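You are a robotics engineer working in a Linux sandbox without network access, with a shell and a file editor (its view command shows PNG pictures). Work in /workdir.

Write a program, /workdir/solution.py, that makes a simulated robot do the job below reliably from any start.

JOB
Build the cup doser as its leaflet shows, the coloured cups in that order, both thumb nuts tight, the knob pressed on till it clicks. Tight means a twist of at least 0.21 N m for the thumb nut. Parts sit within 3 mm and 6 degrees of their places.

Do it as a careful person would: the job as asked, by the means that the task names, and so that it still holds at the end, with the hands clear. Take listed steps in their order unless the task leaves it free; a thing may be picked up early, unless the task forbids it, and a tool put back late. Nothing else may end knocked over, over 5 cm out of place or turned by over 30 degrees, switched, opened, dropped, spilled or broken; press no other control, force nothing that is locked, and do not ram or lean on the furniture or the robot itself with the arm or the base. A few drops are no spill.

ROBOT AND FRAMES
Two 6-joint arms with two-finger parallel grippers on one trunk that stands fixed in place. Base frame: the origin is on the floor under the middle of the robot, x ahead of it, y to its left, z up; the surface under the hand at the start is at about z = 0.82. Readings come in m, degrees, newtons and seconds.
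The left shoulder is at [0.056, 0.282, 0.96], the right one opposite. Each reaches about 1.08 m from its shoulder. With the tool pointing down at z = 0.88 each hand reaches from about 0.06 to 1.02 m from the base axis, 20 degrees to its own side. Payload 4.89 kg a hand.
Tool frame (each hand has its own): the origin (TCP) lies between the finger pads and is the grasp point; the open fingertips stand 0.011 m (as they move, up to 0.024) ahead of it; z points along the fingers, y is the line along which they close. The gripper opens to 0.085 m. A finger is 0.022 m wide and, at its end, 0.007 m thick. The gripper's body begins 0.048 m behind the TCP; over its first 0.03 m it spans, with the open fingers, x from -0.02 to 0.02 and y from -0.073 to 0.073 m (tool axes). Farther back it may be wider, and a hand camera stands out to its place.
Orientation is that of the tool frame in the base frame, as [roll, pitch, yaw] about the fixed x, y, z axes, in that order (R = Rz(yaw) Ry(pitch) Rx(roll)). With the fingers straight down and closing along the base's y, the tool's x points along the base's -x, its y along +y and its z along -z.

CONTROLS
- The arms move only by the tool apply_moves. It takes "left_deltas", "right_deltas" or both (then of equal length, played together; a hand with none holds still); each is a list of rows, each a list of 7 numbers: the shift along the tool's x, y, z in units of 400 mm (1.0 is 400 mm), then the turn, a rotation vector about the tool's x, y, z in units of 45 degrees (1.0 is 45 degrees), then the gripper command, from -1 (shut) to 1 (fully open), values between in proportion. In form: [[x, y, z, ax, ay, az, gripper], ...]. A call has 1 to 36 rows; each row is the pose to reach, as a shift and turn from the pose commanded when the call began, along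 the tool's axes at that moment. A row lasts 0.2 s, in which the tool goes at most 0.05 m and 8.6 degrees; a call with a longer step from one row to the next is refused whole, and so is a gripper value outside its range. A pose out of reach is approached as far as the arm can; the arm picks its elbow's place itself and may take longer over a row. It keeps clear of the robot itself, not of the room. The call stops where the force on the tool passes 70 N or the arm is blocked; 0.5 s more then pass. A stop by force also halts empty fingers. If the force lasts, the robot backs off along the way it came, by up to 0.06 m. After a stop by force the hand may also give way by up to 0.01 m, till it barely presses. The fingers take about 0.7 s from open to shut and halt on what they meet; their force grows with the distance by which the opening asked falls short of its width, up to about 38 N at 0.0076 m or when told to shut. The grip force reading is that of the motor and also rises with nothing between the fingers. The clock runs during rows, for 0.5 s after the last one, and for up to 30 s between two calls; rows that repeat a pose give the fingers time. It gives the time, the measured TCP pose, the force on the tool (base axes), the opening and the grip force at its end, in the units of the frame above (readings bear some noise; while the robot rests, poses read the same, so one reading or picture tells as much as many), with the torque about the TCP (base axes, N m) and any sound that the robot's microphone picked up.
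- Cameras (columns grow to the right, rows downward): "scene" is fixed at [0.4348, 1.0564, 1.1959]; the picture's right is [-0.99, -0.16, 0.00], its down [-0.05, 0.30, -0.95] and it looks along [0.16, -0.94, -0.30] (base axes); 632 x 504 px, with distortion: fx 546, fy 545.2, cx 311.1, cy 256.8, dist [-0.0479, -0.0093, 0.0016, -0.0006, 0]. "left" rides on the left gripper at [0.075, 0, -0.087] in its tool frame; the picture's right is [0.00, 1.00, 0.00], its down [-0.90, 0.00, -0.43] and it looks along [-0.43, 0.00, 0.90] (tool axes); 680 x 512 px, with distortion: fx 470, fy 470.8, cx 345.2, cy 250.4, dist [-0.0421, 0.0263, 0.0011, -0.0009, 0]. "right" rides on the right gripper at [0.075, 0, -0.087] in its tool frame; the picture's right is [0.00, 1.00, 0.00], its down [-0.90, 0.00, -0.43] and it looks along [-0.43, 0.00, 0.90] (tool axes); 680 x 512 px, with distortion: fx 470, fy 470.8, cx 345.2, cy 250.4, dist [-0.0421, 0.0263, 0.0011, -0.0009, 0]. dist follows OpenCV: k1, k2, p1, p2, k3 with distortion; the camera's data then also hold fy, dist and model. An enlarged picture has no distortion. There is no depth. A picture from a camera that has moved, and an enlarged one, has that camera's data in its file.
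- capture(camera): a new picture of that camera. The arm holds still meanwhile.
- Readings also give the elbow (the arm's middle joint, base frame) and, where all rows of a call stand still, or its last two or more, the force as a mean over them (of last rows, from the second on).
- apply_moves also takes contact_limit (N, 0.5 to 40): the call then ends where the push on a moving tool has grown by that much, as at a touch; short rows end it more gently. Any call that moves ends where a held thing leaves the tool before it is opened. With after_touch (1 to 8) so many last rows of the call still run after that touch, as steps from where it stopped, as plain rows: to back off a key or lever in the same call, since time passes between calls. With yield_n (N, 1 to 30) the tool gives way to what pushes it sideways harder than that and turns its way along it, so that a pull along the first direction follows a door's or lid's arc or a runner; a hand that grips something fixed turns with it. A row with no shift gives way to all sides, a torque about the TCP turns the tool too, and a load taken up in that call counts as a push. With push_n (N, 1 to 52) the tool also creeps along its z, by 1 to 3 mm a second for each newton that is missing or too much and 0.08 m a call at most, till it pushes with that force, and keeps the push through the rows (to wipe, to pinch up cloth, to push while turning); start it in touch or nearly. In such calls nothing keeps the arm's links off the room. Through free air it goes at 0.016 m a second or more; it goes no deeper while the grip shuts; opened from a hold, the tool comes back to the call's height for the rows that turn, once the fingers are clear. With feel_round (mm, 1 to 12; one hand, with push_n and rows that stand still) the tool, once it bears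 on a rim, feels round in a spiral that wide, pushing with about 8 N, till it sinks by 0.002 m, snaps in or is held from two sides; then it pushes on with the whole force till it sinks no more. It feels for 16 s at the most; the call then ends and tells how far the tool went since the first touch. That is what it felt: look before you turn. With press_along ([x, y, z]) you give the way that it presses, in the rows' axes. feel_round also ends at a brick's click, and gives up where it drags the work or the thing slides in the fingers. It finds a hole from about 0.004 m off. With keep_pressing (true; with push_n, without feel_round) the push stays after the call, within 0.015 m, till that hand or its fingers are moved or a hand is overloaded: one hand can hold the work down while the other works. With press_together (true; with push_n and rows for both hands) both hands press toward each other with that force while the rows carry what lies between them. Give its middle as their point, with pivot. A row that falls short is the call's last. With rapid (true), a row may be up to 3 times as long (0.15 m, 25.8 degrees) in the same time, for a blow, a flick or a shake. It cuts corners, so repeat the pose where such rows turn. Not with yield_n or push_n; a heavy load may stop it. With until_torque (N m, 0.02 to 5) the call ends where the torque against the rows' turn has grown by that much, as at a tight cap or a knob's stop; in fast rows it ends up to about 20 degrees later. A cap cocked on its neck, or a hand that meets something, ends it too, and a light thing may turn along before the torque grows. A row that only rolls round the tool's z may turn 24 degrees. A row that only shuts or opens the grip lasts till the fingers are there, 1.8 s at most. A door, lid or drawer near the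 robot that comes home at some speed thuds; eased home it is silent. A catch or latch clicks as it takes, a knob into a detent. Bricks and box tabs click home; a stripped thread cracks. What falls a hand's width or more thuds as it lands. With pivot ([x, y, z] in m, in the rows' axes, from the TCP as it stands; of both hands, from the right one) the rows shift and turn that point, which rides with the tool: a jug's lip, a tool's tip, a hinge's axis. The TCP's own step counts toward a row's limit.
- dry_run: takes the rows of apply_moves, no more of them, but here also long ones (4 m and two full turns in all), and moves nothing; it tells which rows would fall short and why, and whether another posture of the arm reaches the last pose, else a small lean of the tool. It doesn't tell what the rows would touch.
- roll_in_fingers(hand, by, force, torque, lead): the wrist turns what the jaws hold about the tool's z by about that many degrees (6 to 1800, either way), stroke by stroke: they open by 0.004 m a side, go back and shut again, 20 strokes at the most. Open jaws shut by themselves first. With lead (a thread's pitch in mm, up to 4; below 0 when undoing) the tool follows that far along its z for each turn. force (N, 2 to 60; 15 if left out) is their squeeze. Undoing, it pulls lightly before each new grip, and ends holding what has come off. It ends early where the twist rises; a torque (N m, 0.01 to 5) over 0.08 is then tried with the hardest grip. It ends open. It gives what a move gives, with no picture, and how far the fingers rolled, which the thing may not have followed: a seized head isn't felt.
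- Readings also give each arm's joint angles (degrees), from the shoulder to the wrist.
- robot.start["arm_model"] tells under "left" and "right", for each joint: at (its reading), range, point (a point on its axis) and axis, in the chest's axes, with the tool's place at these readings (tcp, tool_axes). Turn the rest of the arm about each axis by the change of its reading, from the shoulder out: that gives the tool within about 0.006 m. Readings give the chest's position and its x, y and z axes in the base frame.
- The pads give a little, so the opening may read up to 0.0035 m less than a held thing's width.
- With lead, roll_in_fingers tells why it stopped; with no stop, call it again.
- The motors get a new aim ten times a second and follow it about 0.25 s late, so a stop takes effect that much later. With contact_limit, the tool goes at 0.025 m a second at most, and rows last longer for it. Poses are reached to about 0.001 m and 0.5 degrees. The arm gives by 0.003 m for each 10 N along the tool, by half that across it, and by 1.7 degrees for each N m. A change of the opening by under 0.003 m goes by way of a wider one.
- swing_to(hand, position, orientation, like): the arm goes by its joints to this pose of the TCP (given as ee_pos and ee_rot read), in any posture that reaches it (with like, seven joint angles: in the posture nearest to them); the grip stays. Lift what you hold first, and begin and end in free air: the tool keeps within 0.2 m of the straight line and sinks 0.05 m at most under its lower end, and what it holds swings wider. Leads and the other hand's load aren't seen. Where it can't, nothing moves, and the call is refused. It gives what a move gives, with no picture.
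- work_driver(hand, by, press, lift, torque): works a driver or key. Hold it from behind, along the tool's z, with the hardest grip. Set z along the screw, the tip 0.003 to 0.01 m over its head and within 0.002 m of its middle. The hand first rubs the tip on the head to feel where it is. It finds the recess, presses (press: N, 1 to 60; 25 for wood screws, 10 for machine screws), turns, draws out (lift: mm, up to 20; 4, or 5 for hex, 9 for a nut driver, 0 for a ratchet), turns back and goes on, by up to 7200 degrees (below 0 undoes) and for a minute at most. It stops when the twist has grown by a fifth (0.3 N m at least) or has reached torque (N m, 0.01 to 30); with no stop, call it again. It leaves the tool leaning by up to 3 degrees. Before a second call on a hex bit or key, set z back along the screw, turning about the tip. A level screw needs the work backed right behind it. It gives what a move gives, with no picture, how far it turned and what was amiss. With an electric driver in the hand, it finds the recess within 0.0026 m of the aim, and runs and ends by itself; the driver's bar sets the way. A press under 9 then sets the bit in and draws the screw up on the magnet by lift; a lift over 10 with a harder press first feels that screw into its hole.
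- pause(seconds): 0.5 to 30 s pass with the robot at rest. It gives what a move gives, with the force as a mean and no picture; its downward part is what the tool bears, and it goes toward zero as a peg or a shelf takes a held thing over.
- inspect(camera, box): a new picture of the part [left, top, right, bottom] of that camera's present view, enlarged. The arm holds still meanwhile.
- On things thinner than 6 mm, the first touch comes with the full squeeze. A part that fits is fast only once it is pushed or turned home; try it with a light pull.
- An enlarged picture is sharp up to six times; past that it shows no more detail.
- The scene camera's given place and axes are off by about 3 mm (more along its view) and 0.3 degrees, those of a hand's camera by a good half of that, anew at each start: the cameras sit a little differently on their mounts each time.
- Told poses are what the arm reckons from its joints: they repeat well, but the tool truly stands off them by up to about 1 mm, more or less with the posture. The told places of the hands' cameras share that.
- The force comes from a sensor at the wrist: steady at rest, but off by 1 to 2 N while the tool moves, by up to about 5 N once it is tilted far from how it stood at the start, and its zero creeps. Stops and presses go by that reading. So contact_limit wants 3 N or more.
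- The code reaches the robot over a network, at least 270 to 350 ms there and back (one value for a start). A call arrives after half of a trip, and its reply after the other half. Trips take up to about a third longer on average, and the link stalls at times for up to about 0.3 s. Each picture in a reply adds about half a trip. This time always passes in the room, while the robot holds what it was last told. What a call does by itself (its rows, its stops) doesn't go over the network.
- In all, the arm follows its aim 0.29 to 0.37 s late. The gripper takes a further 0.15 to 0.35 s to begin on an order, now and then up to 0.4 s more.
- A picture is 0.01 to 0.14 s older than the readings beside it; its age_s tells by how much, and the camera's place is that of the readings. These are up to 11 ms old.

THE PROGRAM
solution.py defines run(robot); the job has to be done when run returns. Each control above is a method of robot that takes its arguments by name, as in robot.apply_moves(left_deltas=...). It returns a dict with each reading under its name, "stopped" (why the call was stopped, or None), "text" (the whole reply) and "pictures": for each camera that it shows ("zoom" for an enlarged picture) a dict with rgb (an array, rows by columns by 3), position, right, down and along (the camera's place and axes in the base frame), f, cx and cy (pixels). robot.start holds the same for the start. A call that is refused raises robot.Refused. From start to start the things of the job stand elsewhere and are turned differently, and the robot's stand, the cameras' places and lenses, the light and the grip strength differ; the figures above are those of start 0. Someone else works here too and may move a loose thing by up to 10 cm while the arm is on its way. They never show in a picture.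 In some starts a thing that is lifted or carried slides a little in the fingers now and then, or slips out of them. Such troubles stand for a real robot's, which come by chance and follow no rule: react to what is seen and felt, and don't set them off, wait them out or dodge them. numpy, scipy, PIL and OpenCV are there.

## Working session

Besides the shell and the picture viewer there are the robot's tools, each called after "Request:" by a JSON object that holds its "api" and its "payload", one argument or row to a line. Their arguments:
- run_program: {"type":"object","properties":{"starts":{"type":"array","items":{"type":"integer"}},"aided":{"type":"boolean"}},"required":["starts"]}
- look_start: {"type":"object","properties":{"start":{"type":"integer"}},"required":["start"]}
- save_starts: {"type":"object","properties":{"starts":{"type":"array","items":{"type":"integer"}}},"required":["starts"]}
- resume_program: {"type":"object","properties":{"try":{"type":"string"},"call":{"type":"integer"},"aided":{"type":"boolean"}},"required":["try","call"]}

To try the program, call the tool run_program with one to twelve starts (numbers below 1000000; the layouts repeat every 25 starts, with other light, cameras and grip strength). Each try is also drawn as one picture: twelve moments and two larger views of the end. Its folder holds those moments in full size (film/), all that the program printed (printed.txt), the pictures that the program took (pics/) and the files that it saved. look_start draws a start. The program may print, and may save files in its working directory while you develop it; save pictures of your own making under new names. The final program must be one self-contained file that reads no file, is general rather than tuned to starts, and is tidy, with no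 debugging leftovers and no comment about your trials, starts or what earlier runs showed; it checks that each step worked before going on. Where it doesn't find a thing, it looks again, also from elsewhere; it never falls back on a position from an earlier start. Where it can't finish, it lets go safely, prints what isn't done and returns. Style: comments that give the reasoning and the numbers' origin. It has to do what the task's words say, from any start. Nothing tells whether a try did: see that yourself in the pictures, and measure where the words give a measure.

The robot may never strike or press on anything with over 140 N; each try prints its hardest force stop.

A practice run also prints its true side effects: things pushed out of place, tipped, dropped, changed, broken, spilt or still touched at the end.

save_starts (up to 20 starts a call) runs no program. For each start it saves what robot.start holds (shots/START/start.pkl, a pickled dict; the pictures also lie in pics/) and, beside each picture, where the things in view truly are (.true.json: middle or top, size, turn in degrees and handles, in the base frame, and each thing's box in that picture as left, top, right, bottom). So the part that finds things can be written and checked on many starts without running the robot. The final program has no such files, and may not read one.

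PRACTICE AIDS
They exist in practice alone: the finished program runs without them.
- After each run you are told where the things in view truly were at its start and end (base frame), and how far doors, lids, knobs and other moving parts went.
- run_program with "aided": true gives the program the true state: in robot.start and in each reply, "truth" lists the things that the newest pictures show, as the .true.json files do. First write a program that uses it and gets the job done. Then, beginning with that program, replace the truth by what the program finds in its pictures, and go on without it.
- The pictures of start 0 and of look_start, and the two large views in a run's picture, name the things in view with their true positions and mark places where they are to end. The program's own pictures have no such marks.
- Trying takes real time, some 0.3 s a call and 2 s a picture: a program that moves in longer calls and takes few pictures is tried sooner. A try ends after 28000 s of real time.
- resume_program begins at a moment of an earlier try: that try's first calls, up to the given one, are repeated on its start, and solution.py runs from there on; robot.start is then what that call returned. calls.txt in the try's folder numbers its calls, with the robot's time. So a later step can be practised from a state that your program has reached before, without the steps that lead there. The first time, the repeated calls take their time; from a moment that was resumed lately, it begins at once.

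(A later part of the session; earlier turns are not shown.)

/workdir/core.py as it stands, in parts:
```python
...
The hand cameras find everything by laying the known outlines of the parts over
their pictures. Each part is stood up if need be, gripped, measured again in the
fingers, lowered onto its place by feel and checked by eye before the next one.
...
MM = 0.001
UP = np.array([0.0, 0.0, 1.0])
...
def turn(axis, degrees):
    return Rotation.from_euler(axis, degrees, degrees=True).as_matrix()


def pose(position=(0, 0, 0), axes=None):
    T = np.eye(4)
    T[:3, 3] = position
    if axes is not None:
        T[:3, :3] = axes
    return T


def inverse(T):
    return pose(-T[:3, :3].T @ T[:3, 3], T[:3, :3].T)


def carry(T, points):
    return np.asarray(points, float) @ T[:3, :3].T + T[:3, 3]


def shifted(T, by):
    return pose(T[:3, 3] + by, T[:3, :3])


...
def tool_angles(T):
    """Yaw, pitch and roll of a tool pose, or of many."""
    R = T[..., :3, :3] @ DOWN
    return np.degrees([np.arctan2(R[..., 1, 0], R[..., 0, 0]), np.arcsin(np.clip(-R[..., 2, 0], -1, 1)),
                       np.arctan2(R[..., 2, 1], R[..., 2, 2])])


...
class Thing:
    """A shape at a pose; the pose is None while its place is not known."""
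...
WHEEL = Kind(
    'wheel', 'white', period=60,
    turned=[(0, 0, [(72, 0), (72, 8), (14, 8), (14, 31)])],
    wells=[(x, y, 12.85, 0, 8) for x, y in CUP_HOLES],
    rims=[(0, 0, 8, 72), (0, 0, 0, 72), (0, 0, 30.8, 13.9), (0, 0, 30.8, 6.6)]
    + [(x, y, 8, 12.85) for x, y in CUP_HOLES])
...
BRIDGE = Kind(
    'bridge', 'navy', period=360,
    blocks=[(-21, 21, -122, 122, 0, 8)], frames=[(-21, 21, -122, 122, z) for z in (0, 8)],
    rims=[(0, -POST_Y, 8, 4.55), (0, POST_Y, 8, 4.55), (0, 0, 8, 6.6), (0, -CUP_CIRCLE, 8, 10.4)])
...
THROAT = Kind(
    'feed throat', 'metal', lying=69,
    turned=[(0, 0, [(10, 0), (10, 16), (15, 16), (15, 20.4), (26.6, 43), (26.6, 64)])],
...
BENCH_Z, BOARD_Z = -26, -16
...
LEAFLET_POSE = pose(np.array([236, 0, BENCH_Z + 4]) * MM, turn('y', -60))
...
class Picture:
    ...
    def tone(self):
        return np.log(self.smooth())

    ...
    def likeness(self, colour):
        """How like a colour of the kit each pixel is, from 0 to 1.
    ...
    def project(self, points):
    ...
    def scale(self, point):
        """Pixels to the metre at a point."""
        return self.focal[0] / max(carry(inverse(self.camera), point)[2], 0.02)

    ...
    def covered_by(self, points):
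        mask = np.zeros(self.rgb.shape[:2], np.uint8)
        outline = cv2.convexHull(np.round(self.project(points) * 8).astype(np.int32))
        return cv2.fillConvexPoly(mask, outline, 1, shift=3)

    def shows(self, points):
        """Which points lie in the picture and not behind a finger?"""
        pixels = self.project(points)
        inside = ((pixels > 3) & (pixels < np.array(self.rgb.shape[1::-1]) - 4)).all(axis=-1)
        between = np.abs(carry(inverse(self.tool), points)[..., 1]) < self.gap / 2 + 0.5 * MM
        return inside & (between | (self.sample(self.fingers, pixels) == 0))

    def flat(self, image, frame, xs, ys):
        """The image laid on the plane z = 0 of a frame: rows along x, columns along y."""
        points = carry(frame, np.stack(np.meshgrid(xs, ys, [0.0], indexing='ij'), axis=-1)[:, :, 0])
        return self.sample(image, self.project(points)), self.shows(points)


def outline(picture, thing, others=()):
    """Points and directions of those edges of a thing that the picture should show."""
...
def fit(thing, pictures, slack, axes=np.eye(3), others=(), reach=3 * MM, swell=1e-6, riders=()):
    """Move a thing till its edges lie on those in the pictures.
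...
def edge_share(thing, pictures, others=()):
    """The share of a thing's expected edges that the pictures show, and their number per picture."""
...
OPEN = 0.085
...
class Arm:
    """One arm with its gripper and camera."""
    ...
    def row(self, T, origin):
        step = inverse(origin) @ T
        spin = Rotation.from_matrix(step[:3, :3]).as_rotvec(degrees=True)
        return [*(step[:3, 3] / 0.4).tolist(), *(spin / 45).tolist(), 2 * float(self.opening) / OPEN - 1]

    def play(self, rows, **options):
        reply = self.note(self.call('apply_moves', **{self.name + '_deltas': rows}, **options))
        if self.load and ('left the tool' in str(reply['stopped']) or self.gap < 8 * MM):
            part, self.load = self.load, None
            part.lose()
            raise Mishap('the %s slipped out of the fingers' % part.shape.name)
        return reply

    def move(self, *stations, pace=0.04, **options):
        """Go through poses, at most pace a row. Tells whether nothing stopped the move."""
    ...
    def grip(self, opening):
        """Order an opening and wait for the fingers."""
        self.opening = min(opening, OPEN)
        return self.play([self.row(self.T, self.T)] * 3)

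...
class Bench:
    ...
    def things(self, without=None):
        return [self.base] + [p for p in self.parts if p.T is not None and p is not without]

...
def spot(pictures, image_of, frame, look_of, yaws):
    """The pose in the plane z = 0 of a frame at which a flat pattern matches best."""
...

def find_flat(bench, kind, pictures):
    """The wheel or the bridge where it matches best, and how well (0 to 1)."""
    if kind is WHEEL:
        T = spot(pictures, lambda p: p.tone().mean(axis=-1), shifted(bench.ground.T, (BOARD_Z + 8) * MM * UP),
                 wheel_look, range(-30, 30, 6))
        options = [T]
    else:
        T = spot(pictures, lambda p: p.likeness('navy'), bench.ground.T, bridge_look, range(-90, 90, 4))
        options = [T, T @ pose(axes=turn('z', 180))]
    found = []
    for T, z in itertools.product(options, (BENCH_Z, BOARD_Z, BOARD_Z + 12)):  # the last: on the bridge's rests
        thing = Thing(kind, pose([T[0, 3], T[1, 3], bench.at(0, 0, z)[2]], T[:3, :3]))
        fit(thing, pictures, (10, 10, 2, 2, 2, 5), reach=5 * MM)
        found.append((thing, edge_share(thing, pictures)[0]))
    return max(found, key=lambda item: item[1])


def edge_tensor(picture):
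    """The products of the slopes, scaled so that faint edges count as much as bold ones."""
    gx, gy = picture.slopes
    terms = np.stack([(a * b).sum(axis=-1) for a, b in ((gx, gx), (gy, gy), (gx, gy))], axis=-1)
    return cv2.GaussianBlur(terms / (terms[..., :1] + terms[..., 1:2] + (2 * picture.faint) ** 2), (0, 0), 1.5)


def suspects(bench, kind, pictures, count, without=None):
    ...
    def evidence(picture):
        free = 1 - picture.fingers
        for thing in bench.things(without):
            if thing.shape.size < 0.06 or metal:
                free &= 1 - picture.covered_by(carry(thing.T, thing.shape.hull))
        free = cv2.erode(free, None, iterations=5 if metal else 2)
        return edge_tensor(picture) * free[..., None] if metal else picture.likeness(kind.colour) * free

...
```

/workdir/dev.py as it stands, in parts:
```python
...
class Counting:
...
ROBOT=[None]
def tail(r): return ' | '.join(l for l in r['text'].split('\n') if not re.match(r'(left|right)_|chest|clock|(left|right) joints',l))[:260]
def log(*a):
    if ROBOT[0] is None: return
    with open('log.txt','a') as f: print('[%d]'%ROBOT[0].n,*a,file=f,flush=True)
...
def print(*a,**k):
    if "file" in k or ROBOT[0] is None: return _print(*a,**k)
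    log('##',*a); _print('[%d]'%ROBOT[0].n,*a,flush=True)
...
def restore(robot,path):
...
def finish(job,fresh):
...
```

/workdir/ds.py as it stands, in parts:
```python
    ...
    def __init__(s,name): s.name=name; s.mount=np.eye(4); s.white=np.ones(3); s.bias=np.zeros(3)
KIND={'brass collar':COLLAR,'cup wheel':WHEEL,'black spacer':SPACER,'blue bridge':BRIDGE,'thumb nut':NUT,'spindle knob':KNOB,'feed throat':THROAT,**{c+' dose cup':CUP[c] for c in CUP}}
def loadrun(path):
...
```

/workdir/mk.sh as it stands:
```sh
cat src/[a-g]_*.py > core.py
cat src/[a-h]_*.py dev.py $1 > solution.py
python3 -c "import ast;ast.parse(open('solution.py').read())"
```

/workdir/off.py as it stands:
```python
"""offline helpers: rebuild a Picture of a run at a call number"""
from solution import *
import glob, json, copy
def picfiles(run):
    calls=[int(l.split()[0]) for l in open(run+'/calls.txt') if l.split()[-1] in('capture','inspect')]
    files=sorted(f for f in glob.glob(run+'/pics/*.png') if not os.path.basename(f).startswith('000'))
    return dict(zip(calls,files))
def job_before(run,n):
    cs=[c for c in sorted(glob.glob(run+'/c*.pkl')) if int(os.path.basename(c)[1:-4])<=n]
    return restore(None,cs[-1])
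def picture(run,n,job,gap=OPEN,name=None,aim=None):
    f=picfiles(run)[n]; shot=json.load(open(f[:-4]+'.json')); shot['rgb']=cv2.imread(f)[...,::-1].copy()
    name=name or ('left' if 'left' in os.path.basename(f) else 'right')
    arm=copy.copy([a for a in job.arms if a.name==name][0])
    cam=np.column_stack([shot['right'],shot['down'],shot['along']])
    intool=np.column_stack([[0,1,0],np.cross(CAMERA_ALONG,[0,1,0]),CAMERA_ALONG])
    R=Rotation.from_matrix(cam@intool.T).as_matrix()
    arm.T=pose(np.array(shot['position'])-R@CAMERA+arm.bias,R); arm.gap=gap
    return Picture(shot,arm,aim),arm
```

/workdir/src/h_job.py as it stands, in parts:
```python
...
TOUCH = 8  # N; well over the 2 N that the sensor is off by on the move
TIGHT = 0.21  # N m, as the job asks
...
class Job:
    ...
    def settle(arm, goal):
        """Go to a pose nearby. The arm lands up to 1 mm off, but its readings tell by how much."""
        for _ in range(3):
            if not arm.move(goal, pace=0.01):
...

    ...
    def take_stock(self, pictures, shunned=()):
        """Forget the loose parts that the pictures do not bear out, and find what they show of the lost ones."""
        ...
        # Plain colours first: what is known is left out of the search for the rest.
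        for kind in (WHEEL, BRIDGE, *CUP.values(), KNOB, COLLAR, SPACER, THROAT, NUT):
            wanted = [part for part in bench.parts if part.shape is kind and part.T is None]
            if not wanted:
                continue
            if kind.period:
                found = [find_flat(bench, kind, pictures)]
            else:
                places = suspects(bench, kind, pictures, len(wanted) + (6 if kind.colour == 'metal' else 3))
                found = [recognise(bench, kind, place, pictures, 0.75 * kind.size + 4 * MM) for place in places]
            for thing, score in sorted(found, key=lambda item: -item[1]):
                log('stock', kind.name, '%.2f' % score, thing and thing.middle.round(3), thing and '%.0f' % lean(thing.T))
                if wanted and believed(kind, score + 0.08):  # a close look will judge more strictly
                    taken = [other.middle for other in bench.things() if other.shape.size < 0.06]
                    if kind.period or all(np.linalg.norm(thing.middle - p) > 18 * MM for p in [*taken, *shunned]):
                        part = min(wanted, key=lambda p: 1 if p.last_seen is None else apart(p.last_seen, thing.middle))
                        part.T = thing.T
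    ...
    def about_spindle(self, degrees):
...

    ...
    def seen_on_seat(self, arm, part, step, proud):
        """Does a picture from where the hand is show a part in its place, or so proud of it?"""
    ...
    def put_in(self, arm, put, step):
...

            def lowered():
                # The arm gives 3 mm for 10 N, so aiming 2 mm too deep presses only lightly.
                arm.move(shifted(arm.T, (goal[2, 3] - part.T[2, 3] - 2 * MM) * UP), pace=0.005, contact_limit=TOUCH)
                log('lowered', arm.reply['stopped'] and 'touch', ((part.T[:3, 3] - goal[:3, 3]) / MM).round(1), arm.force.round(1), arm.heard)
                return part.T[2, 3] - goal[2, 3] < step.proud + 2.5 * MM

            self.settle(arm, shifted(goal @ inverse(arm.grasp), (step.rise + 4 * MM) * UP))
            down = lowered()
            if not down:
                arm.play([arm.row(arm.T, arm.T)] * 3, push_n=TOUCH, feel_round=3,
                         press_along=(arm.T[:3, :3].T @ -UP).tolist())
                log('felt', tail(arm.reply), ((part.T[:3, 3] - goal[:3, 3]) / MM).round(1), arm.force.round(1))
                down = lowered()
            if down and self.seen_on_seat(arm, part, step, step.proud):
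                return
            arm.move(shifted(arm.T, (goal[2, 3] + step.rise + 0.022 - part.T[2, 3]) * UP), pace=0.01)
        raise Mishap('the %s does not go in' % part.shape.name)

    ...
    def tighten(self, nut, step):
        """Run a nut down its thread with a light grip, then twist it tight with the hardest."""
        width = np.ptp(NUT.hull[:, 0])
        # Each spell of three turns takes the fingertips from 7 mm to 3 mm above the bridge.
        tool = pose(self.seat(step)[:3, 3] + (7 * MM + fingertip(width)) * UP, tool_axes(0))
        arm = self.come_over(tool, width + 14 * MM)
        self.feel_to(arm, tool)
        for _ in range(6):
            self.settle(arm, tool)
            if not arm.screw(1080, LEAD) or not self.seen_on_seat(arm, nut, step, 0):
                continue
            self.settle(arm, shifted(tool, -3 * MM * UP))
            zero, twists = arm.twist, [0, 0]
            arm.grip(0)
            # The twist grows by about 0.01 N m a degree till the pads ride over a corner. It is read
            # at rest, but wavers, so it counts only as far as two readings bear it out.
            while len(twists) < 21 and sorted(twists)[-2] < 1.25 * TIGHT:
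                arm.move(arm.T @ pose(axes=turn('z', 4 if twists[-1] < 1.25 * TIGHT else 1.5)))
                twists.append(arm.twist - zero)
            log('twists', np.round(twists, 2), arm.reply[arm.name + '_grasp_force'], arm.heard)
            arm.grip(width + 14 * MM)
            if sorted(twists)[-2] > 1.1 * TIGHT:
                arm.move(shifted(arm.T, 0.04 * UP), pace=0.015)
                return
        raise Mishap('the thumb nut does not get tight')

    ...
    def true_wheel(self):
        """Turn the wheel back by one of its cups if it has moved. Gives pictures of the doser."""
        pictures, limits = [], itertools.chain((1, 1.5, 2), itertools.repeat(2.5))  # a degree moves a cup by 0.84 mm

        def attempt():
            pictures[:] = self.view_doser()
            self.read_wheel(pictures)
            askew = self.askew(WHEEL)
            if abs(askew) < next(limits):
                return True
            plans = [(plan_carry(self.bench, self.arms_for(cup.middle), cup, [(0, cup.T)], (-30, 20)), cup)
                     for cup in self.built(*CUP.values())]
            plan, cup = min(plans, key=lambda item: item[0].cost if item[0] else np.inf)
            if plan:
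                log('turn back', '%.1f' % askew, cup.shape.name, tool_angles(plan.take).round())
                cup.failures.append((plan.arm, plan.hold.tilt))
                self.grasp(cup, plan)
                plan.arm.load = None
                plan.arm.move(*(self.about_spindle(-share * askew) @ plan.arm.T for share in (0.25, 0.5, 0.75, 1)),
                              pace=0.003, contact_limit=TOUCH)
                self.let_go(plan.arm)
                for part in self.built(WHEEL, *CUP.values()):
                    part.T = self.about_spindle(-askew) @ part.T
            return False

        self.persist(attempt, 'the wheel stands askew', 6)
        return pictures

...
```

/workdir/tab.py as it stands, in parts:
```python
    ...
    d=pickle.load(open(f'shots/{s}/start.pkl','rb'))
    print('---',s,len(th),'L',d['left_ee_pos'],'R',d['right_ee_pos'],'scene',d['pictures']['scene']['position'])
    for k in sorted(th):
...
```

```bash
cd /workdir && cat > t4.py <<'EOF'
from off import *
tiles=[]; seen=set()
for run in sorted(glob.glob('runs/01[678]*')):
    s=int(run.split('start')[1])
    if s%25 in seen: continue
    seen.add(s%25)
    job=job_before(run,60); F=job.bench.base.T@LEAFLET_POSE
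    xs,ys=np.arange(150,0,-0.6)*MM,np.arange(200,-200,-0.6)*MM
    best=None
    for n,f in list(picfiles(run).items())[:70]:
        if 'zoom' in f: continue
        p,arm=picture(run,n,job)
        pts=carry(F,[(x,y,0) for x in np.linspace(0,0.11,6) for y in np.linspace(-0.15,0.15,13)])
        sc=p.shows(pts).mean()*p.scale(pts.mean(axis=0))**0.3
        if best is None or sc>best[0]: best=(sc,p)
    v,ok=best[1].flat(best[1].rgb,F,xs,ys); v=np.ascontiguousarray(v[...,::-1]); cv2.putText(v,'%d'%(s%25),(5,25),0,0.9,(0,0,255),2)
    tiles.append(v)
print(sorted(seen))
while len(tiles)%3: tiles.append(0*tiles[0])
cv2.imwrite('v/m.png',np.vstack([np.hstack(tiles[i:i+3]) for i in range(0,len(tiles),3)]))
EOF
python3 t4.py
```

```text
[0, 1, 2, 3, 4, 5, 6, 7, 8, 9, 10, 11, 12, 13, 14, 15, 16, 17, 18, 19, 20, 23]
```

View /workdir/v/m.png

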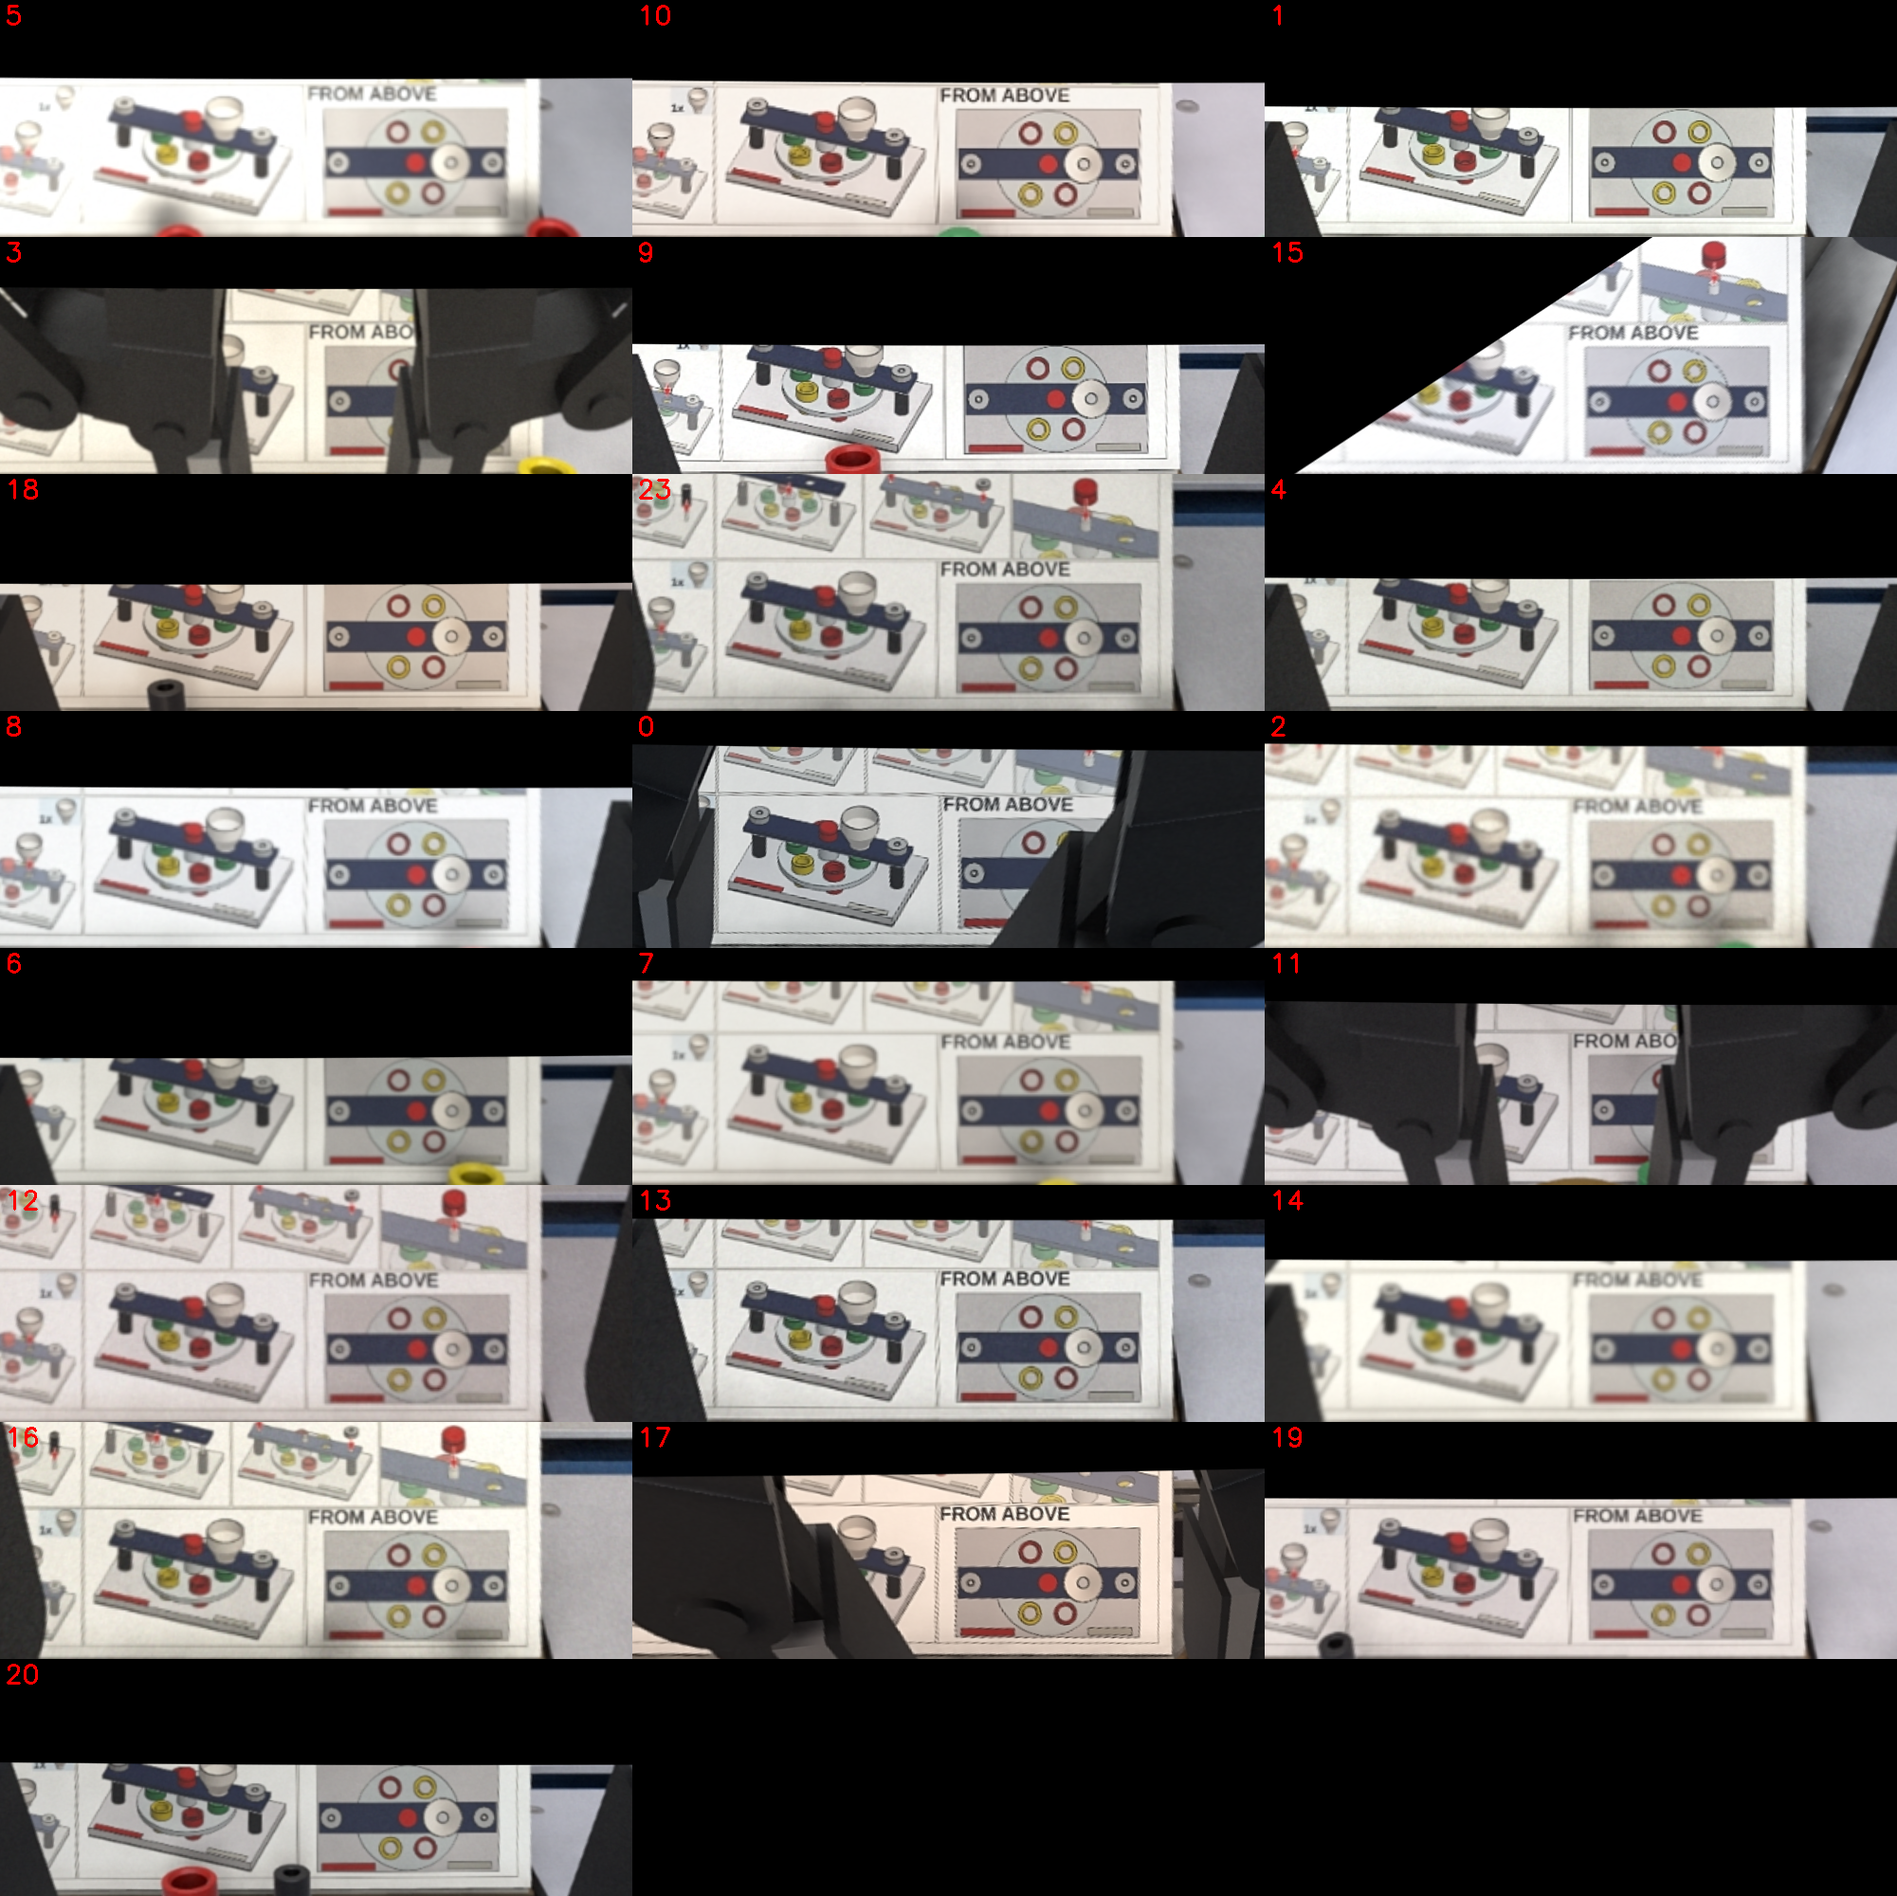

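```bash
cd /workdir && grep -B1 -A4 'turn back' runs/018*/log.txt | cut -c1-170 | sed 's/runs.018_//; s/.log.txt//' | head -60; for r in runs/018*; do echo -n "$r "; grep '\] wheel' $r/log.txt | awk '{printf "%s ", $(NF-2)}'; echo; done | cut -c10-
```

```text
start56-[440] wheel [ 0.48  0.34 18.88] askew -1.00 share 0.77
start56:[440] turn back -1.0 red cup [3. 0. 0.]
start56-[443] hover share 0.78 [0.7 0.4 0. ]
start56-[446] grip gap 30.8 of 31.0 miss [-0.3  0.6  0.2] [ 1.5 -0.5 -1.3] 42.3
start56-[453] wheel [ 0.46  0.34 18.8 ] askew -1.37 share 0.74
start56-[453] review collar 0.00 0 [0. 0. 0.]
--
start70-[207] wheel [-0.44  0.28 18.85] askew -1.67 share 0.83
start70:[207] turn back -1.7 red cup [-4.  0. -0.]
start70-[209] hover share 0.91 [ 0.3  0.1 -0. ]
start70-[212] grip gap 30.4 of 31.0 miss [ 0.7  0.3 -0.6] [-0.5  0.6  0.4] 23.7
start70-[219] wheel [-0.31  0.15 19.02] askew -1.32 share 0.79
start70-[219] ===== spacer t=521 cpu=104
--
start70-[431] wheel [-0.56 -0.22 19.1 ] askew -1.47 share 0.71
start70:[431] turn back -1.5 yellow cup [-7.  0. -1.]
start70-[433] hover share 0.89 [ 0.1  0.8 -0.1]
start70-[436] grip gap 30.4 of 31.0 miss [0.1 0.3 0.2] [0.1 1.  0.5] 23.5
start70-[443] wheel [-0.68 -0.66 19.11] askew -0.53 share 0.71
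start70-[443] review collar 0.00 0 [0. 0. 0.]
start50 -0.10 -0.11 -0.14 -0.15 -0.36 -0.37 -0.24 -0.81 -0.40 -0.71 -0.80 -0.94 -0.82 -0.84 -0.64 -0.78 -0.10 0.09 0.01 -0.06 
start52 -0.34 0.33 0.29 0.28 -0.74 -0.75 -0.61 -0.89 -0.90 -0.91 -1.04 -1.02 -0.56 -0.53 -0.50 -0.50 -0.37 -0.31 -0.39 -0.53 
start56 0.13 0.18 0.11 0.05 -0.12 -0.20 -0.07 -0.22 0.08 -0.04 -0.95 -1.07 -0.91 -1.24 -1.23 -1.28 -1.36 -0.86 -0.88 -1.00 -1.37 
start57 -0.11 -0.10 -0.31 -0.36 -0.45 -0.50 -0.28 -0.28 -0.31 -0.61 -1.00 -0.94 -0.70 -0.59 -0.43 -0.47 -0.23 -0.16 -0.15 -0.28 
start61 -0.11 -0.11 -0.19 -0.21 -0.15 -0.36 -0.20 -0.89 -0.72 -1.08 -0.85 -0.97 -0.88 -0.87 -0.85 -0.96 -0.87 -0.66 -0.51 -0.54 
start62 0.16 0.19 0.10 0.02 -0.27 -0.27 -0.09 -0.34 -0.41 -0.38 0.02 -0.26 -0.03 -0.13 -0.68 -0.87 -0.91 -1.03 -0.74 -0.62 -0.75 
start63 0.03 0.07 0.03 -0.01 -0.09 -0.18 -0.14 -0.43 -0.13 -0.23 -0.12 -1.68 -1.42 -1.32 -1.06 -1.00 -0.34 -0.21 -0.31 -0.32 
start64 -0.25 0.29 0.06 0.03 1.18 0.00 -0.12 -0.32 -0.16 0.24 0.40 0.44 0.32 0.43 0.55 0.50 0.29 0.40 0.54 0.48 
start66 -0.01 0.09 -0.06 -0.33 -0.57 -0.60 -0.47 -0.56 -0.52 -0.84 -1.36 -1.49 -1.33 -1.31 -1.07 -1.11 -1.24 -0.75 -0.63 -0.64 
start67 -0.34 -0.32 -0.37 -0.41 -0.73 -0.72 -0.78 -1.04 -0.91 -1.29 -0.80 -0.98 -0.60 -0.48 -0.35 -0.42 -0.49 -0.42 -0.54 -0.68 
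start69 0.15 0.17 0.12 0.11 -0.02 -0.04 0.08 0.27 0.12 0.07 -0.08 -0.69 -0.24 -0.36 -0.27 0.06 -0.07 0.18 -0.23 -0.46 
start70 -0.04 0.08 0.02 -0.06 -0.06 -0.11 -0.02 -0.34 -0.21 0.22 0.22 -1.90 -1.62 -1.64 -1.62 -1.50 -1.50 -1.23 -1.67 -1.32 -1.47 -0.53 
```

```bash
cd /workdir && for r in 016_start30 017_start48 018_start57 018_start64; do echo "--- $r"; grep -B4 -A7 'slipped' runs/$r/log.txt | grep -v stock | cut -c1-190; done
```

```text
--- 016_start30
[192] hover share 0.77 [-0.  -0.6 -0.1]
[195] grip gap 30.8 of 31.0 miss [ 0.   0.  -0.2] [-0.2 -0.1  0.2] 38.6
[197] HEARD thud
[197] STOP stopped in row 13 (right hand): the held thing left the tool; the commanded pose is now the measured one
[197] ## Trying again: the green cup slipped out of the fingers
[207] close green cup score 0.83 lean 0 [ 0.6474 -0.2641  0.852 ]
[207] plan right tilt 0 cost 4.7 [-5.  0.  0.] [-40.  -0.   0.]
[209] hover share 0.77 [ 0.1 -0.3 -0.1]
[212] grip gap 30.8 of 31.0 miss [-0.5 -0.2  0.5] [-0.8  0.4 -0.1] 38.8
[215] in hand share 0.72 [-0.  -0.3 -0.1] [-0.4  0.9  0.3]
[215] wheel [-0.19  0.02 18.46] askew -1.08 share 0.81
--- 017_start48
[250] hover share 0.85 [ 0.3 -0.3 -0. ]
[253] grip gap 20.0 of 20.0 miss [ 0.4 -1.1 -0.2] [-0.7  1.8  0.2] 22.8
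[255] HEARD thud
[255] STOP stopped in row 13 (left hand): the held thing left the tool; the commanded pose is now the measured one
[255] ## Trying again: the spacer slipped out of the fingers
[259] close spacer score 0.00 lean 3 [0.5819 0.2421 0.8749]
[269] close spacer score 0.72 lean 0 [0.5638 0.305  0.8582]
[269] plan left tilt -20 cost 3.0 [-26. -20.  -0.] [ -0. -20.  -0.]
--- 018_start57
[149] plan right tilt 0 cost 4.2 [ 1. -0. -0.] [-0. -0.  0.]
[151] hover share 0.86 [ 0.4 -0.  -0.1]
[154] grip gap 29.4 of 31.0 miss [ 0.2 -0.1 -0.1] [-0.7  0.1  0.4] 29.7
[156] STOP stopped in row 7 (right hand): the held thing left the tool; the commanded pose is now the measured one
[156] ## Trying again: the red cup slipped out of the fingers
[166] close red cup score 0.88 lean 1 [ 0.7592 -0.3633  0.842 ]
[166] plan right tilt 0 cost 4.9 [ 2. -1. -0.] [-0. -0.  0.]
[168] hover share 0.84 [-0.  -0.2 -0. ]
[171] grip gap 29.4 of 31.0 miss [-0.   0.2 -0.5] [-0.5 -0.1  0.7] 30.0
[174] in hand share 0.78 [0.2 0.3 0.4] [-0.3  0.7  0.2]
[174] wheel [ 0.26 -0.21 18.91] askew -0.61 share 0.88
--- 018_start64
[285] close thumb nut score 0.82 lean 1 [0.6418 0.0167 0.8404]
[285] plan left tilt 0 cost 4.1 [24. -1. -1.] [ 0. -0. -0.]
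[287] hover share 0.80 [ 0.3  0.3 -0.1]
[290] grip gap 29.9 of 29.4 miss [ 0.1 -0.2  0.5] [-0.8  0.5  0.9] 36.2
[291] ## Trying again: the thumb nut slipped out of the fingers
[292] STOP stopped in row 1 (left hand): the held thing left the tool; the commanded pose is now the measured one
```

```bash
cd /workdir && rm -rf src_v3 && cp -r src src_v3 && cat > ed.py <<'EOF'
def sub(f,a,b):
    f='src/'+f+'.py'; s=open(f).read(); assert s.count(a)==1,(f,a,s.count(a)); open(f,'w').write(s.replace(a,b))
def between(f,a,b,new):
    f='src/'+f+'.py'; s=open(f).read(); i=s.index(a); j=s.index(b,i); open(f,'w').write(s[:i]+new+s[j:])
EOF
python3 - <<'EOF'
from ed import *
between('h_job','            def lowered():','            arm.move(shifted(arm.T, (goal[2, 3] + step.rise + 0.022','''            def lowered():
                # The arm gives 3 mm for 10 N, so aiming 2 mm too deep presses only lightly.
                arm.move(shifted(arm.T, (goal[2, 3] - part.T[2, 3] - 2 * MM) * UP), pace=0.005, contact_limit=TOUCH)
                log('lowered', arm.reply['stopped'] and 'touch', ((part.T[:3, 3] - goal[:3, 3]) / MM).round(1), arm.force.round(1), arm.heard)
                deep_enough = part.T[2, 3] - goal[2, 3] < step.proud + 3.5 * MM
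                return deep_enough and self.seen_on_seat(arm, part, step, step.proud)

            self.settle(arm, shifted(goal @ inverse(arm.grasp), (step.rise + 4 * MM) * UP))
            if lowered():
                return
            arm.play([arm.row(arm.T, arm.T)] * 3, push_n=TOUCH, feel_round=3,
                     press_along=(arm.T[:3, :3].T @ -UP).tolist())
            log('felt', tail(arm.reply), ((part.T[:3, 3] - goal[:3, 3]) / MM).round(1), arm.force.round(1))
            if lowered():
                return
''')
sub('h_job','''        pictures, limits = [], itertools.chain((1, 1.5, 2), itertools.repeat(2.5))  # a degree moves a cup by 0.84 mm
''','''        # A degree moves a cup by 0.84 mm, and the play of cup and wheel adds up to 0.9 mm.
        pictures, limits = [], itertools.chain((1.5, 1.5, 2), itertools.repeat(2.4))
''')
sub('h_job','''                plan.arm.move(*(self.about_spindle(-share * askew) @ plan.arm.T for share in (0.25, 0.5, 0.75, 1)),
                              pace=0.003, contact_limit=TOUCH)
''','''                angles = np.linspace(0, -askew - 0.7 * np.sign(askew), 5)[1:]  # and on, to take up the play
                plan.arm.move(*(self.about_spindle(angle) @ plan.arm.T for angle in angles),
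                              pace=0.003, contact_limit=TOUCH)
''')
sub('h_job','''        for _ in range(6):
            self.settle(arm, tool)
''','''        margins = itertools.chain((1.25, 1.25), itertools.repeat(1.1))  # a weak grip may not reach the full margin
        for _ in range(8):
            self.settle(arm, tool)
''')
sub('h_job','''            if sorted(twists)[-2] > 1.1 * TIGHT:
''','''            if sorted(twists)[-2] >= next(margins) * TIGHT:
''')
between('f_find','def find_flat(','def edge_tensor','''def find_flat(bench, kind, pictures):
    """The wheel or the bridge where it matches best, and how well (0 to 1)."""
    image_of, look_of, yaws, spins = {
        WHEEL: (lambda p: p.tone().mean(axis=-1), wheel_look, range(-30, 30, 6), [0]),
        BRIDGE: (lambda p: p.likeness('navy'), bridge_look, range(-90, 90, 4), [0, 180])}[kind]
    best, others = (None, 0.0), bench.things()
    # As a rule it lies level on the bench, the board or its rests; if dropped, higher up and aslant.
    for height, slant in ((BOARD_Z, 2), (-8, 12), (15, 12), (40, 12), (65, 12)):
        T = spot(pictures, image_of, shifted(bench.ground.T, (height + 8) * MM * UP), look_of, yaws)
        for spin, rise in itertools.product(spins, (-10, 0, 12)):
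            thing = Thing(kind, T @ pose((rise - 8) * MM * UP, turn('z', spin)))
            for reach in (10, 5)[slant < 5:]:
                fit(thing, pictures, (10, 10, slant, slant, slant, 5), others=others, reach=reach * MM)
            best = max(best, (thing, edge_share(thing, pictures, others)[0]), key=lambda item: item[1])
        if best[1] > 0.55:
            break
    return best


''')
sub('f_find','''            if thing.shape.size < 0.06 or metal:
                free &= 1 - picture.covered_by(carry(thing.T, thing.shape.hull))
''','''            if thing.shape.size < 0.06:
                free &= 1 - picture.covered_by(carry(thing.T, thing.shape.hull))
            elif metal:  # a part may lie on a large thing, so only its edges are left out
                for pixel in picture.project(outline(picture, thing)[0]).astype(int).tolist():
                    cv2.circle(free, pixel, 3, 0, -1)
''')
sub('h_job',"(6 if kind.colour == 'metal' else 3)","(10 if kind.colour == 'metal' else 3)")
EOF
cat > m8.py <<'EOF'
# dev only: drop parts on purpose, to exercise recovery
def run(robot):
    ROBOT[0]=Counting(robot); rng=np.random.default_rng(int(abs(robot.start['left_ee_pos'][0]*1e4+robot.start['right_ee_pos'][1]*1e5))+int(robot.start['pictures']['left']['rgb'].sum()%1000))
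    P={'wheel':.4,'bridge':.5,'thumb nut':.45,'feed throat':.7,'knob':.6,'collar':.4,'spacer':.3}
    fate={}; play=Arm.play
    def truth(name):
        r=ROBOT[0].capture(camera='scene')
        key={'wheel':'cup wheel','bridge':'blue bridge'}.get(name,name.replace(' cup',' dose cup'))
        for t in r.get('truth',[]):
            if key in str(t.get('name')): log('TRUTH',{k:v for k,v in t.items() if k not in('box','size','handles')})
    def hook(arm,rows,**o):
        part=arm.load
        if part and not o and len(rows)>9:
            if id(part) not in fate: fate[id(part)]=rng.random()<P.get(part.shape.name,.12)
            if fate[id(part)]:
                fate[id(part)]=False; k=int(rng.integers(3,min(len(rows),20)))
                arm.opening=arm.gap+0.012; g=2*arm.opening/OPEN-1
                rows=rows[:k]+[rows[k-1][:6]+[g]]*6+[rows[k-1]]*4; arm.opening=0
                try: return play(arm,rows[:36])
                finally:
                    if arm.load: 
                        try: arm.grip(0)
                        finally: log('DROP',part.shape.name,k,(carry(inverse(JOB.bench.base.T),arm.T[:3,3])/MM).round()); truth(part.shape.name)
                    else: log('DROP',part.shape.name,k,(carry(inverse(JOB.bench.base.T),arm.T[:3,3])/MM).round()); truth(part.shape.name)
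        return play(arm,rows,**o)
    Arm.play=hook
    global JOB; JOB=Job(ROBOT[0]); finish(JOB,True)
EOF
sh mk.sh m8.py; cat > t5.py <<'EOF'
from off import *
import sys,time
for run in sorted(glob.glob('runs/01[78]*'))[int(sys.argv[1])::int(sys.argv[2])]:
    c0=sorted(glob.glob(run+'/c*.pkl'))[0]; job=restore(None,c0); n0=int(c0[-7:-4]); b=job.bench
    ref=[(p.shape,p.T) for p in b.parts]; pics=[]
    for n,f in picfiles(run).items():
        if n<=n0:
            p,_=picture(run,n,job)
            if abs(abs(tool_angles(p.tool)[0])-90)<1 or abs(abs(tool_angles(p.tool)[0])-60)<1: pics.append(p)
    for p in b.parts: p.T=None
    t=time.time(); job.take_stock(pics); bad=[]
    for p in b.parts:
        d=min([np.linalg.norm(p.middle-carry(T,k.middle)) for k,T in ref if k is p.shape and T is not None] or [9]) if p.T is not None else -1
        if d<0 or d>3*MM: bad.append((p.shape.name,round(d,3)))
    print(run,len(pics),'%.0fs'%(time.time()-t),bad,'refmissing',[k.name for k,T in ref if T is None],flush=True)
EOF
(timeout 560 python3 t5.py 0 2 > /tmp/a.txt 2>&1 & timeout 560 python3 t5.py 1 2 > /tmp/b.txt 2>&1; wait); cat /tmp/a.txt /tmp/b.txt | cut -c1-200
```

```text
runs/017_start26 11 67s [] refmissing []
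runs/017_start34 12 74s [] refmissing []
runs/017_start43 12 71s [] refmissing []
runs/017_start54 12 86s [] refmissing []
runs/018_start50 12 69s [] refmissing []
runs/018_start56 12 81s [] refmissing []
runs/018_start61 12 85s [] refmissing []
runs/017_start28 12 77s [('feed throat', np.float64(0.007))] refmissing []
runs/017_start40 12 68s [] refmissing []
runs/017_start48 12 75s [] refmissing []
runs/017_start58 12 70s [] refmissing []
runs/018_start52 12 78s [] refmissing []
runs/018_start57 12 68s [] refmissing []
runs/018_start62 12 84s [] refmissing []
```

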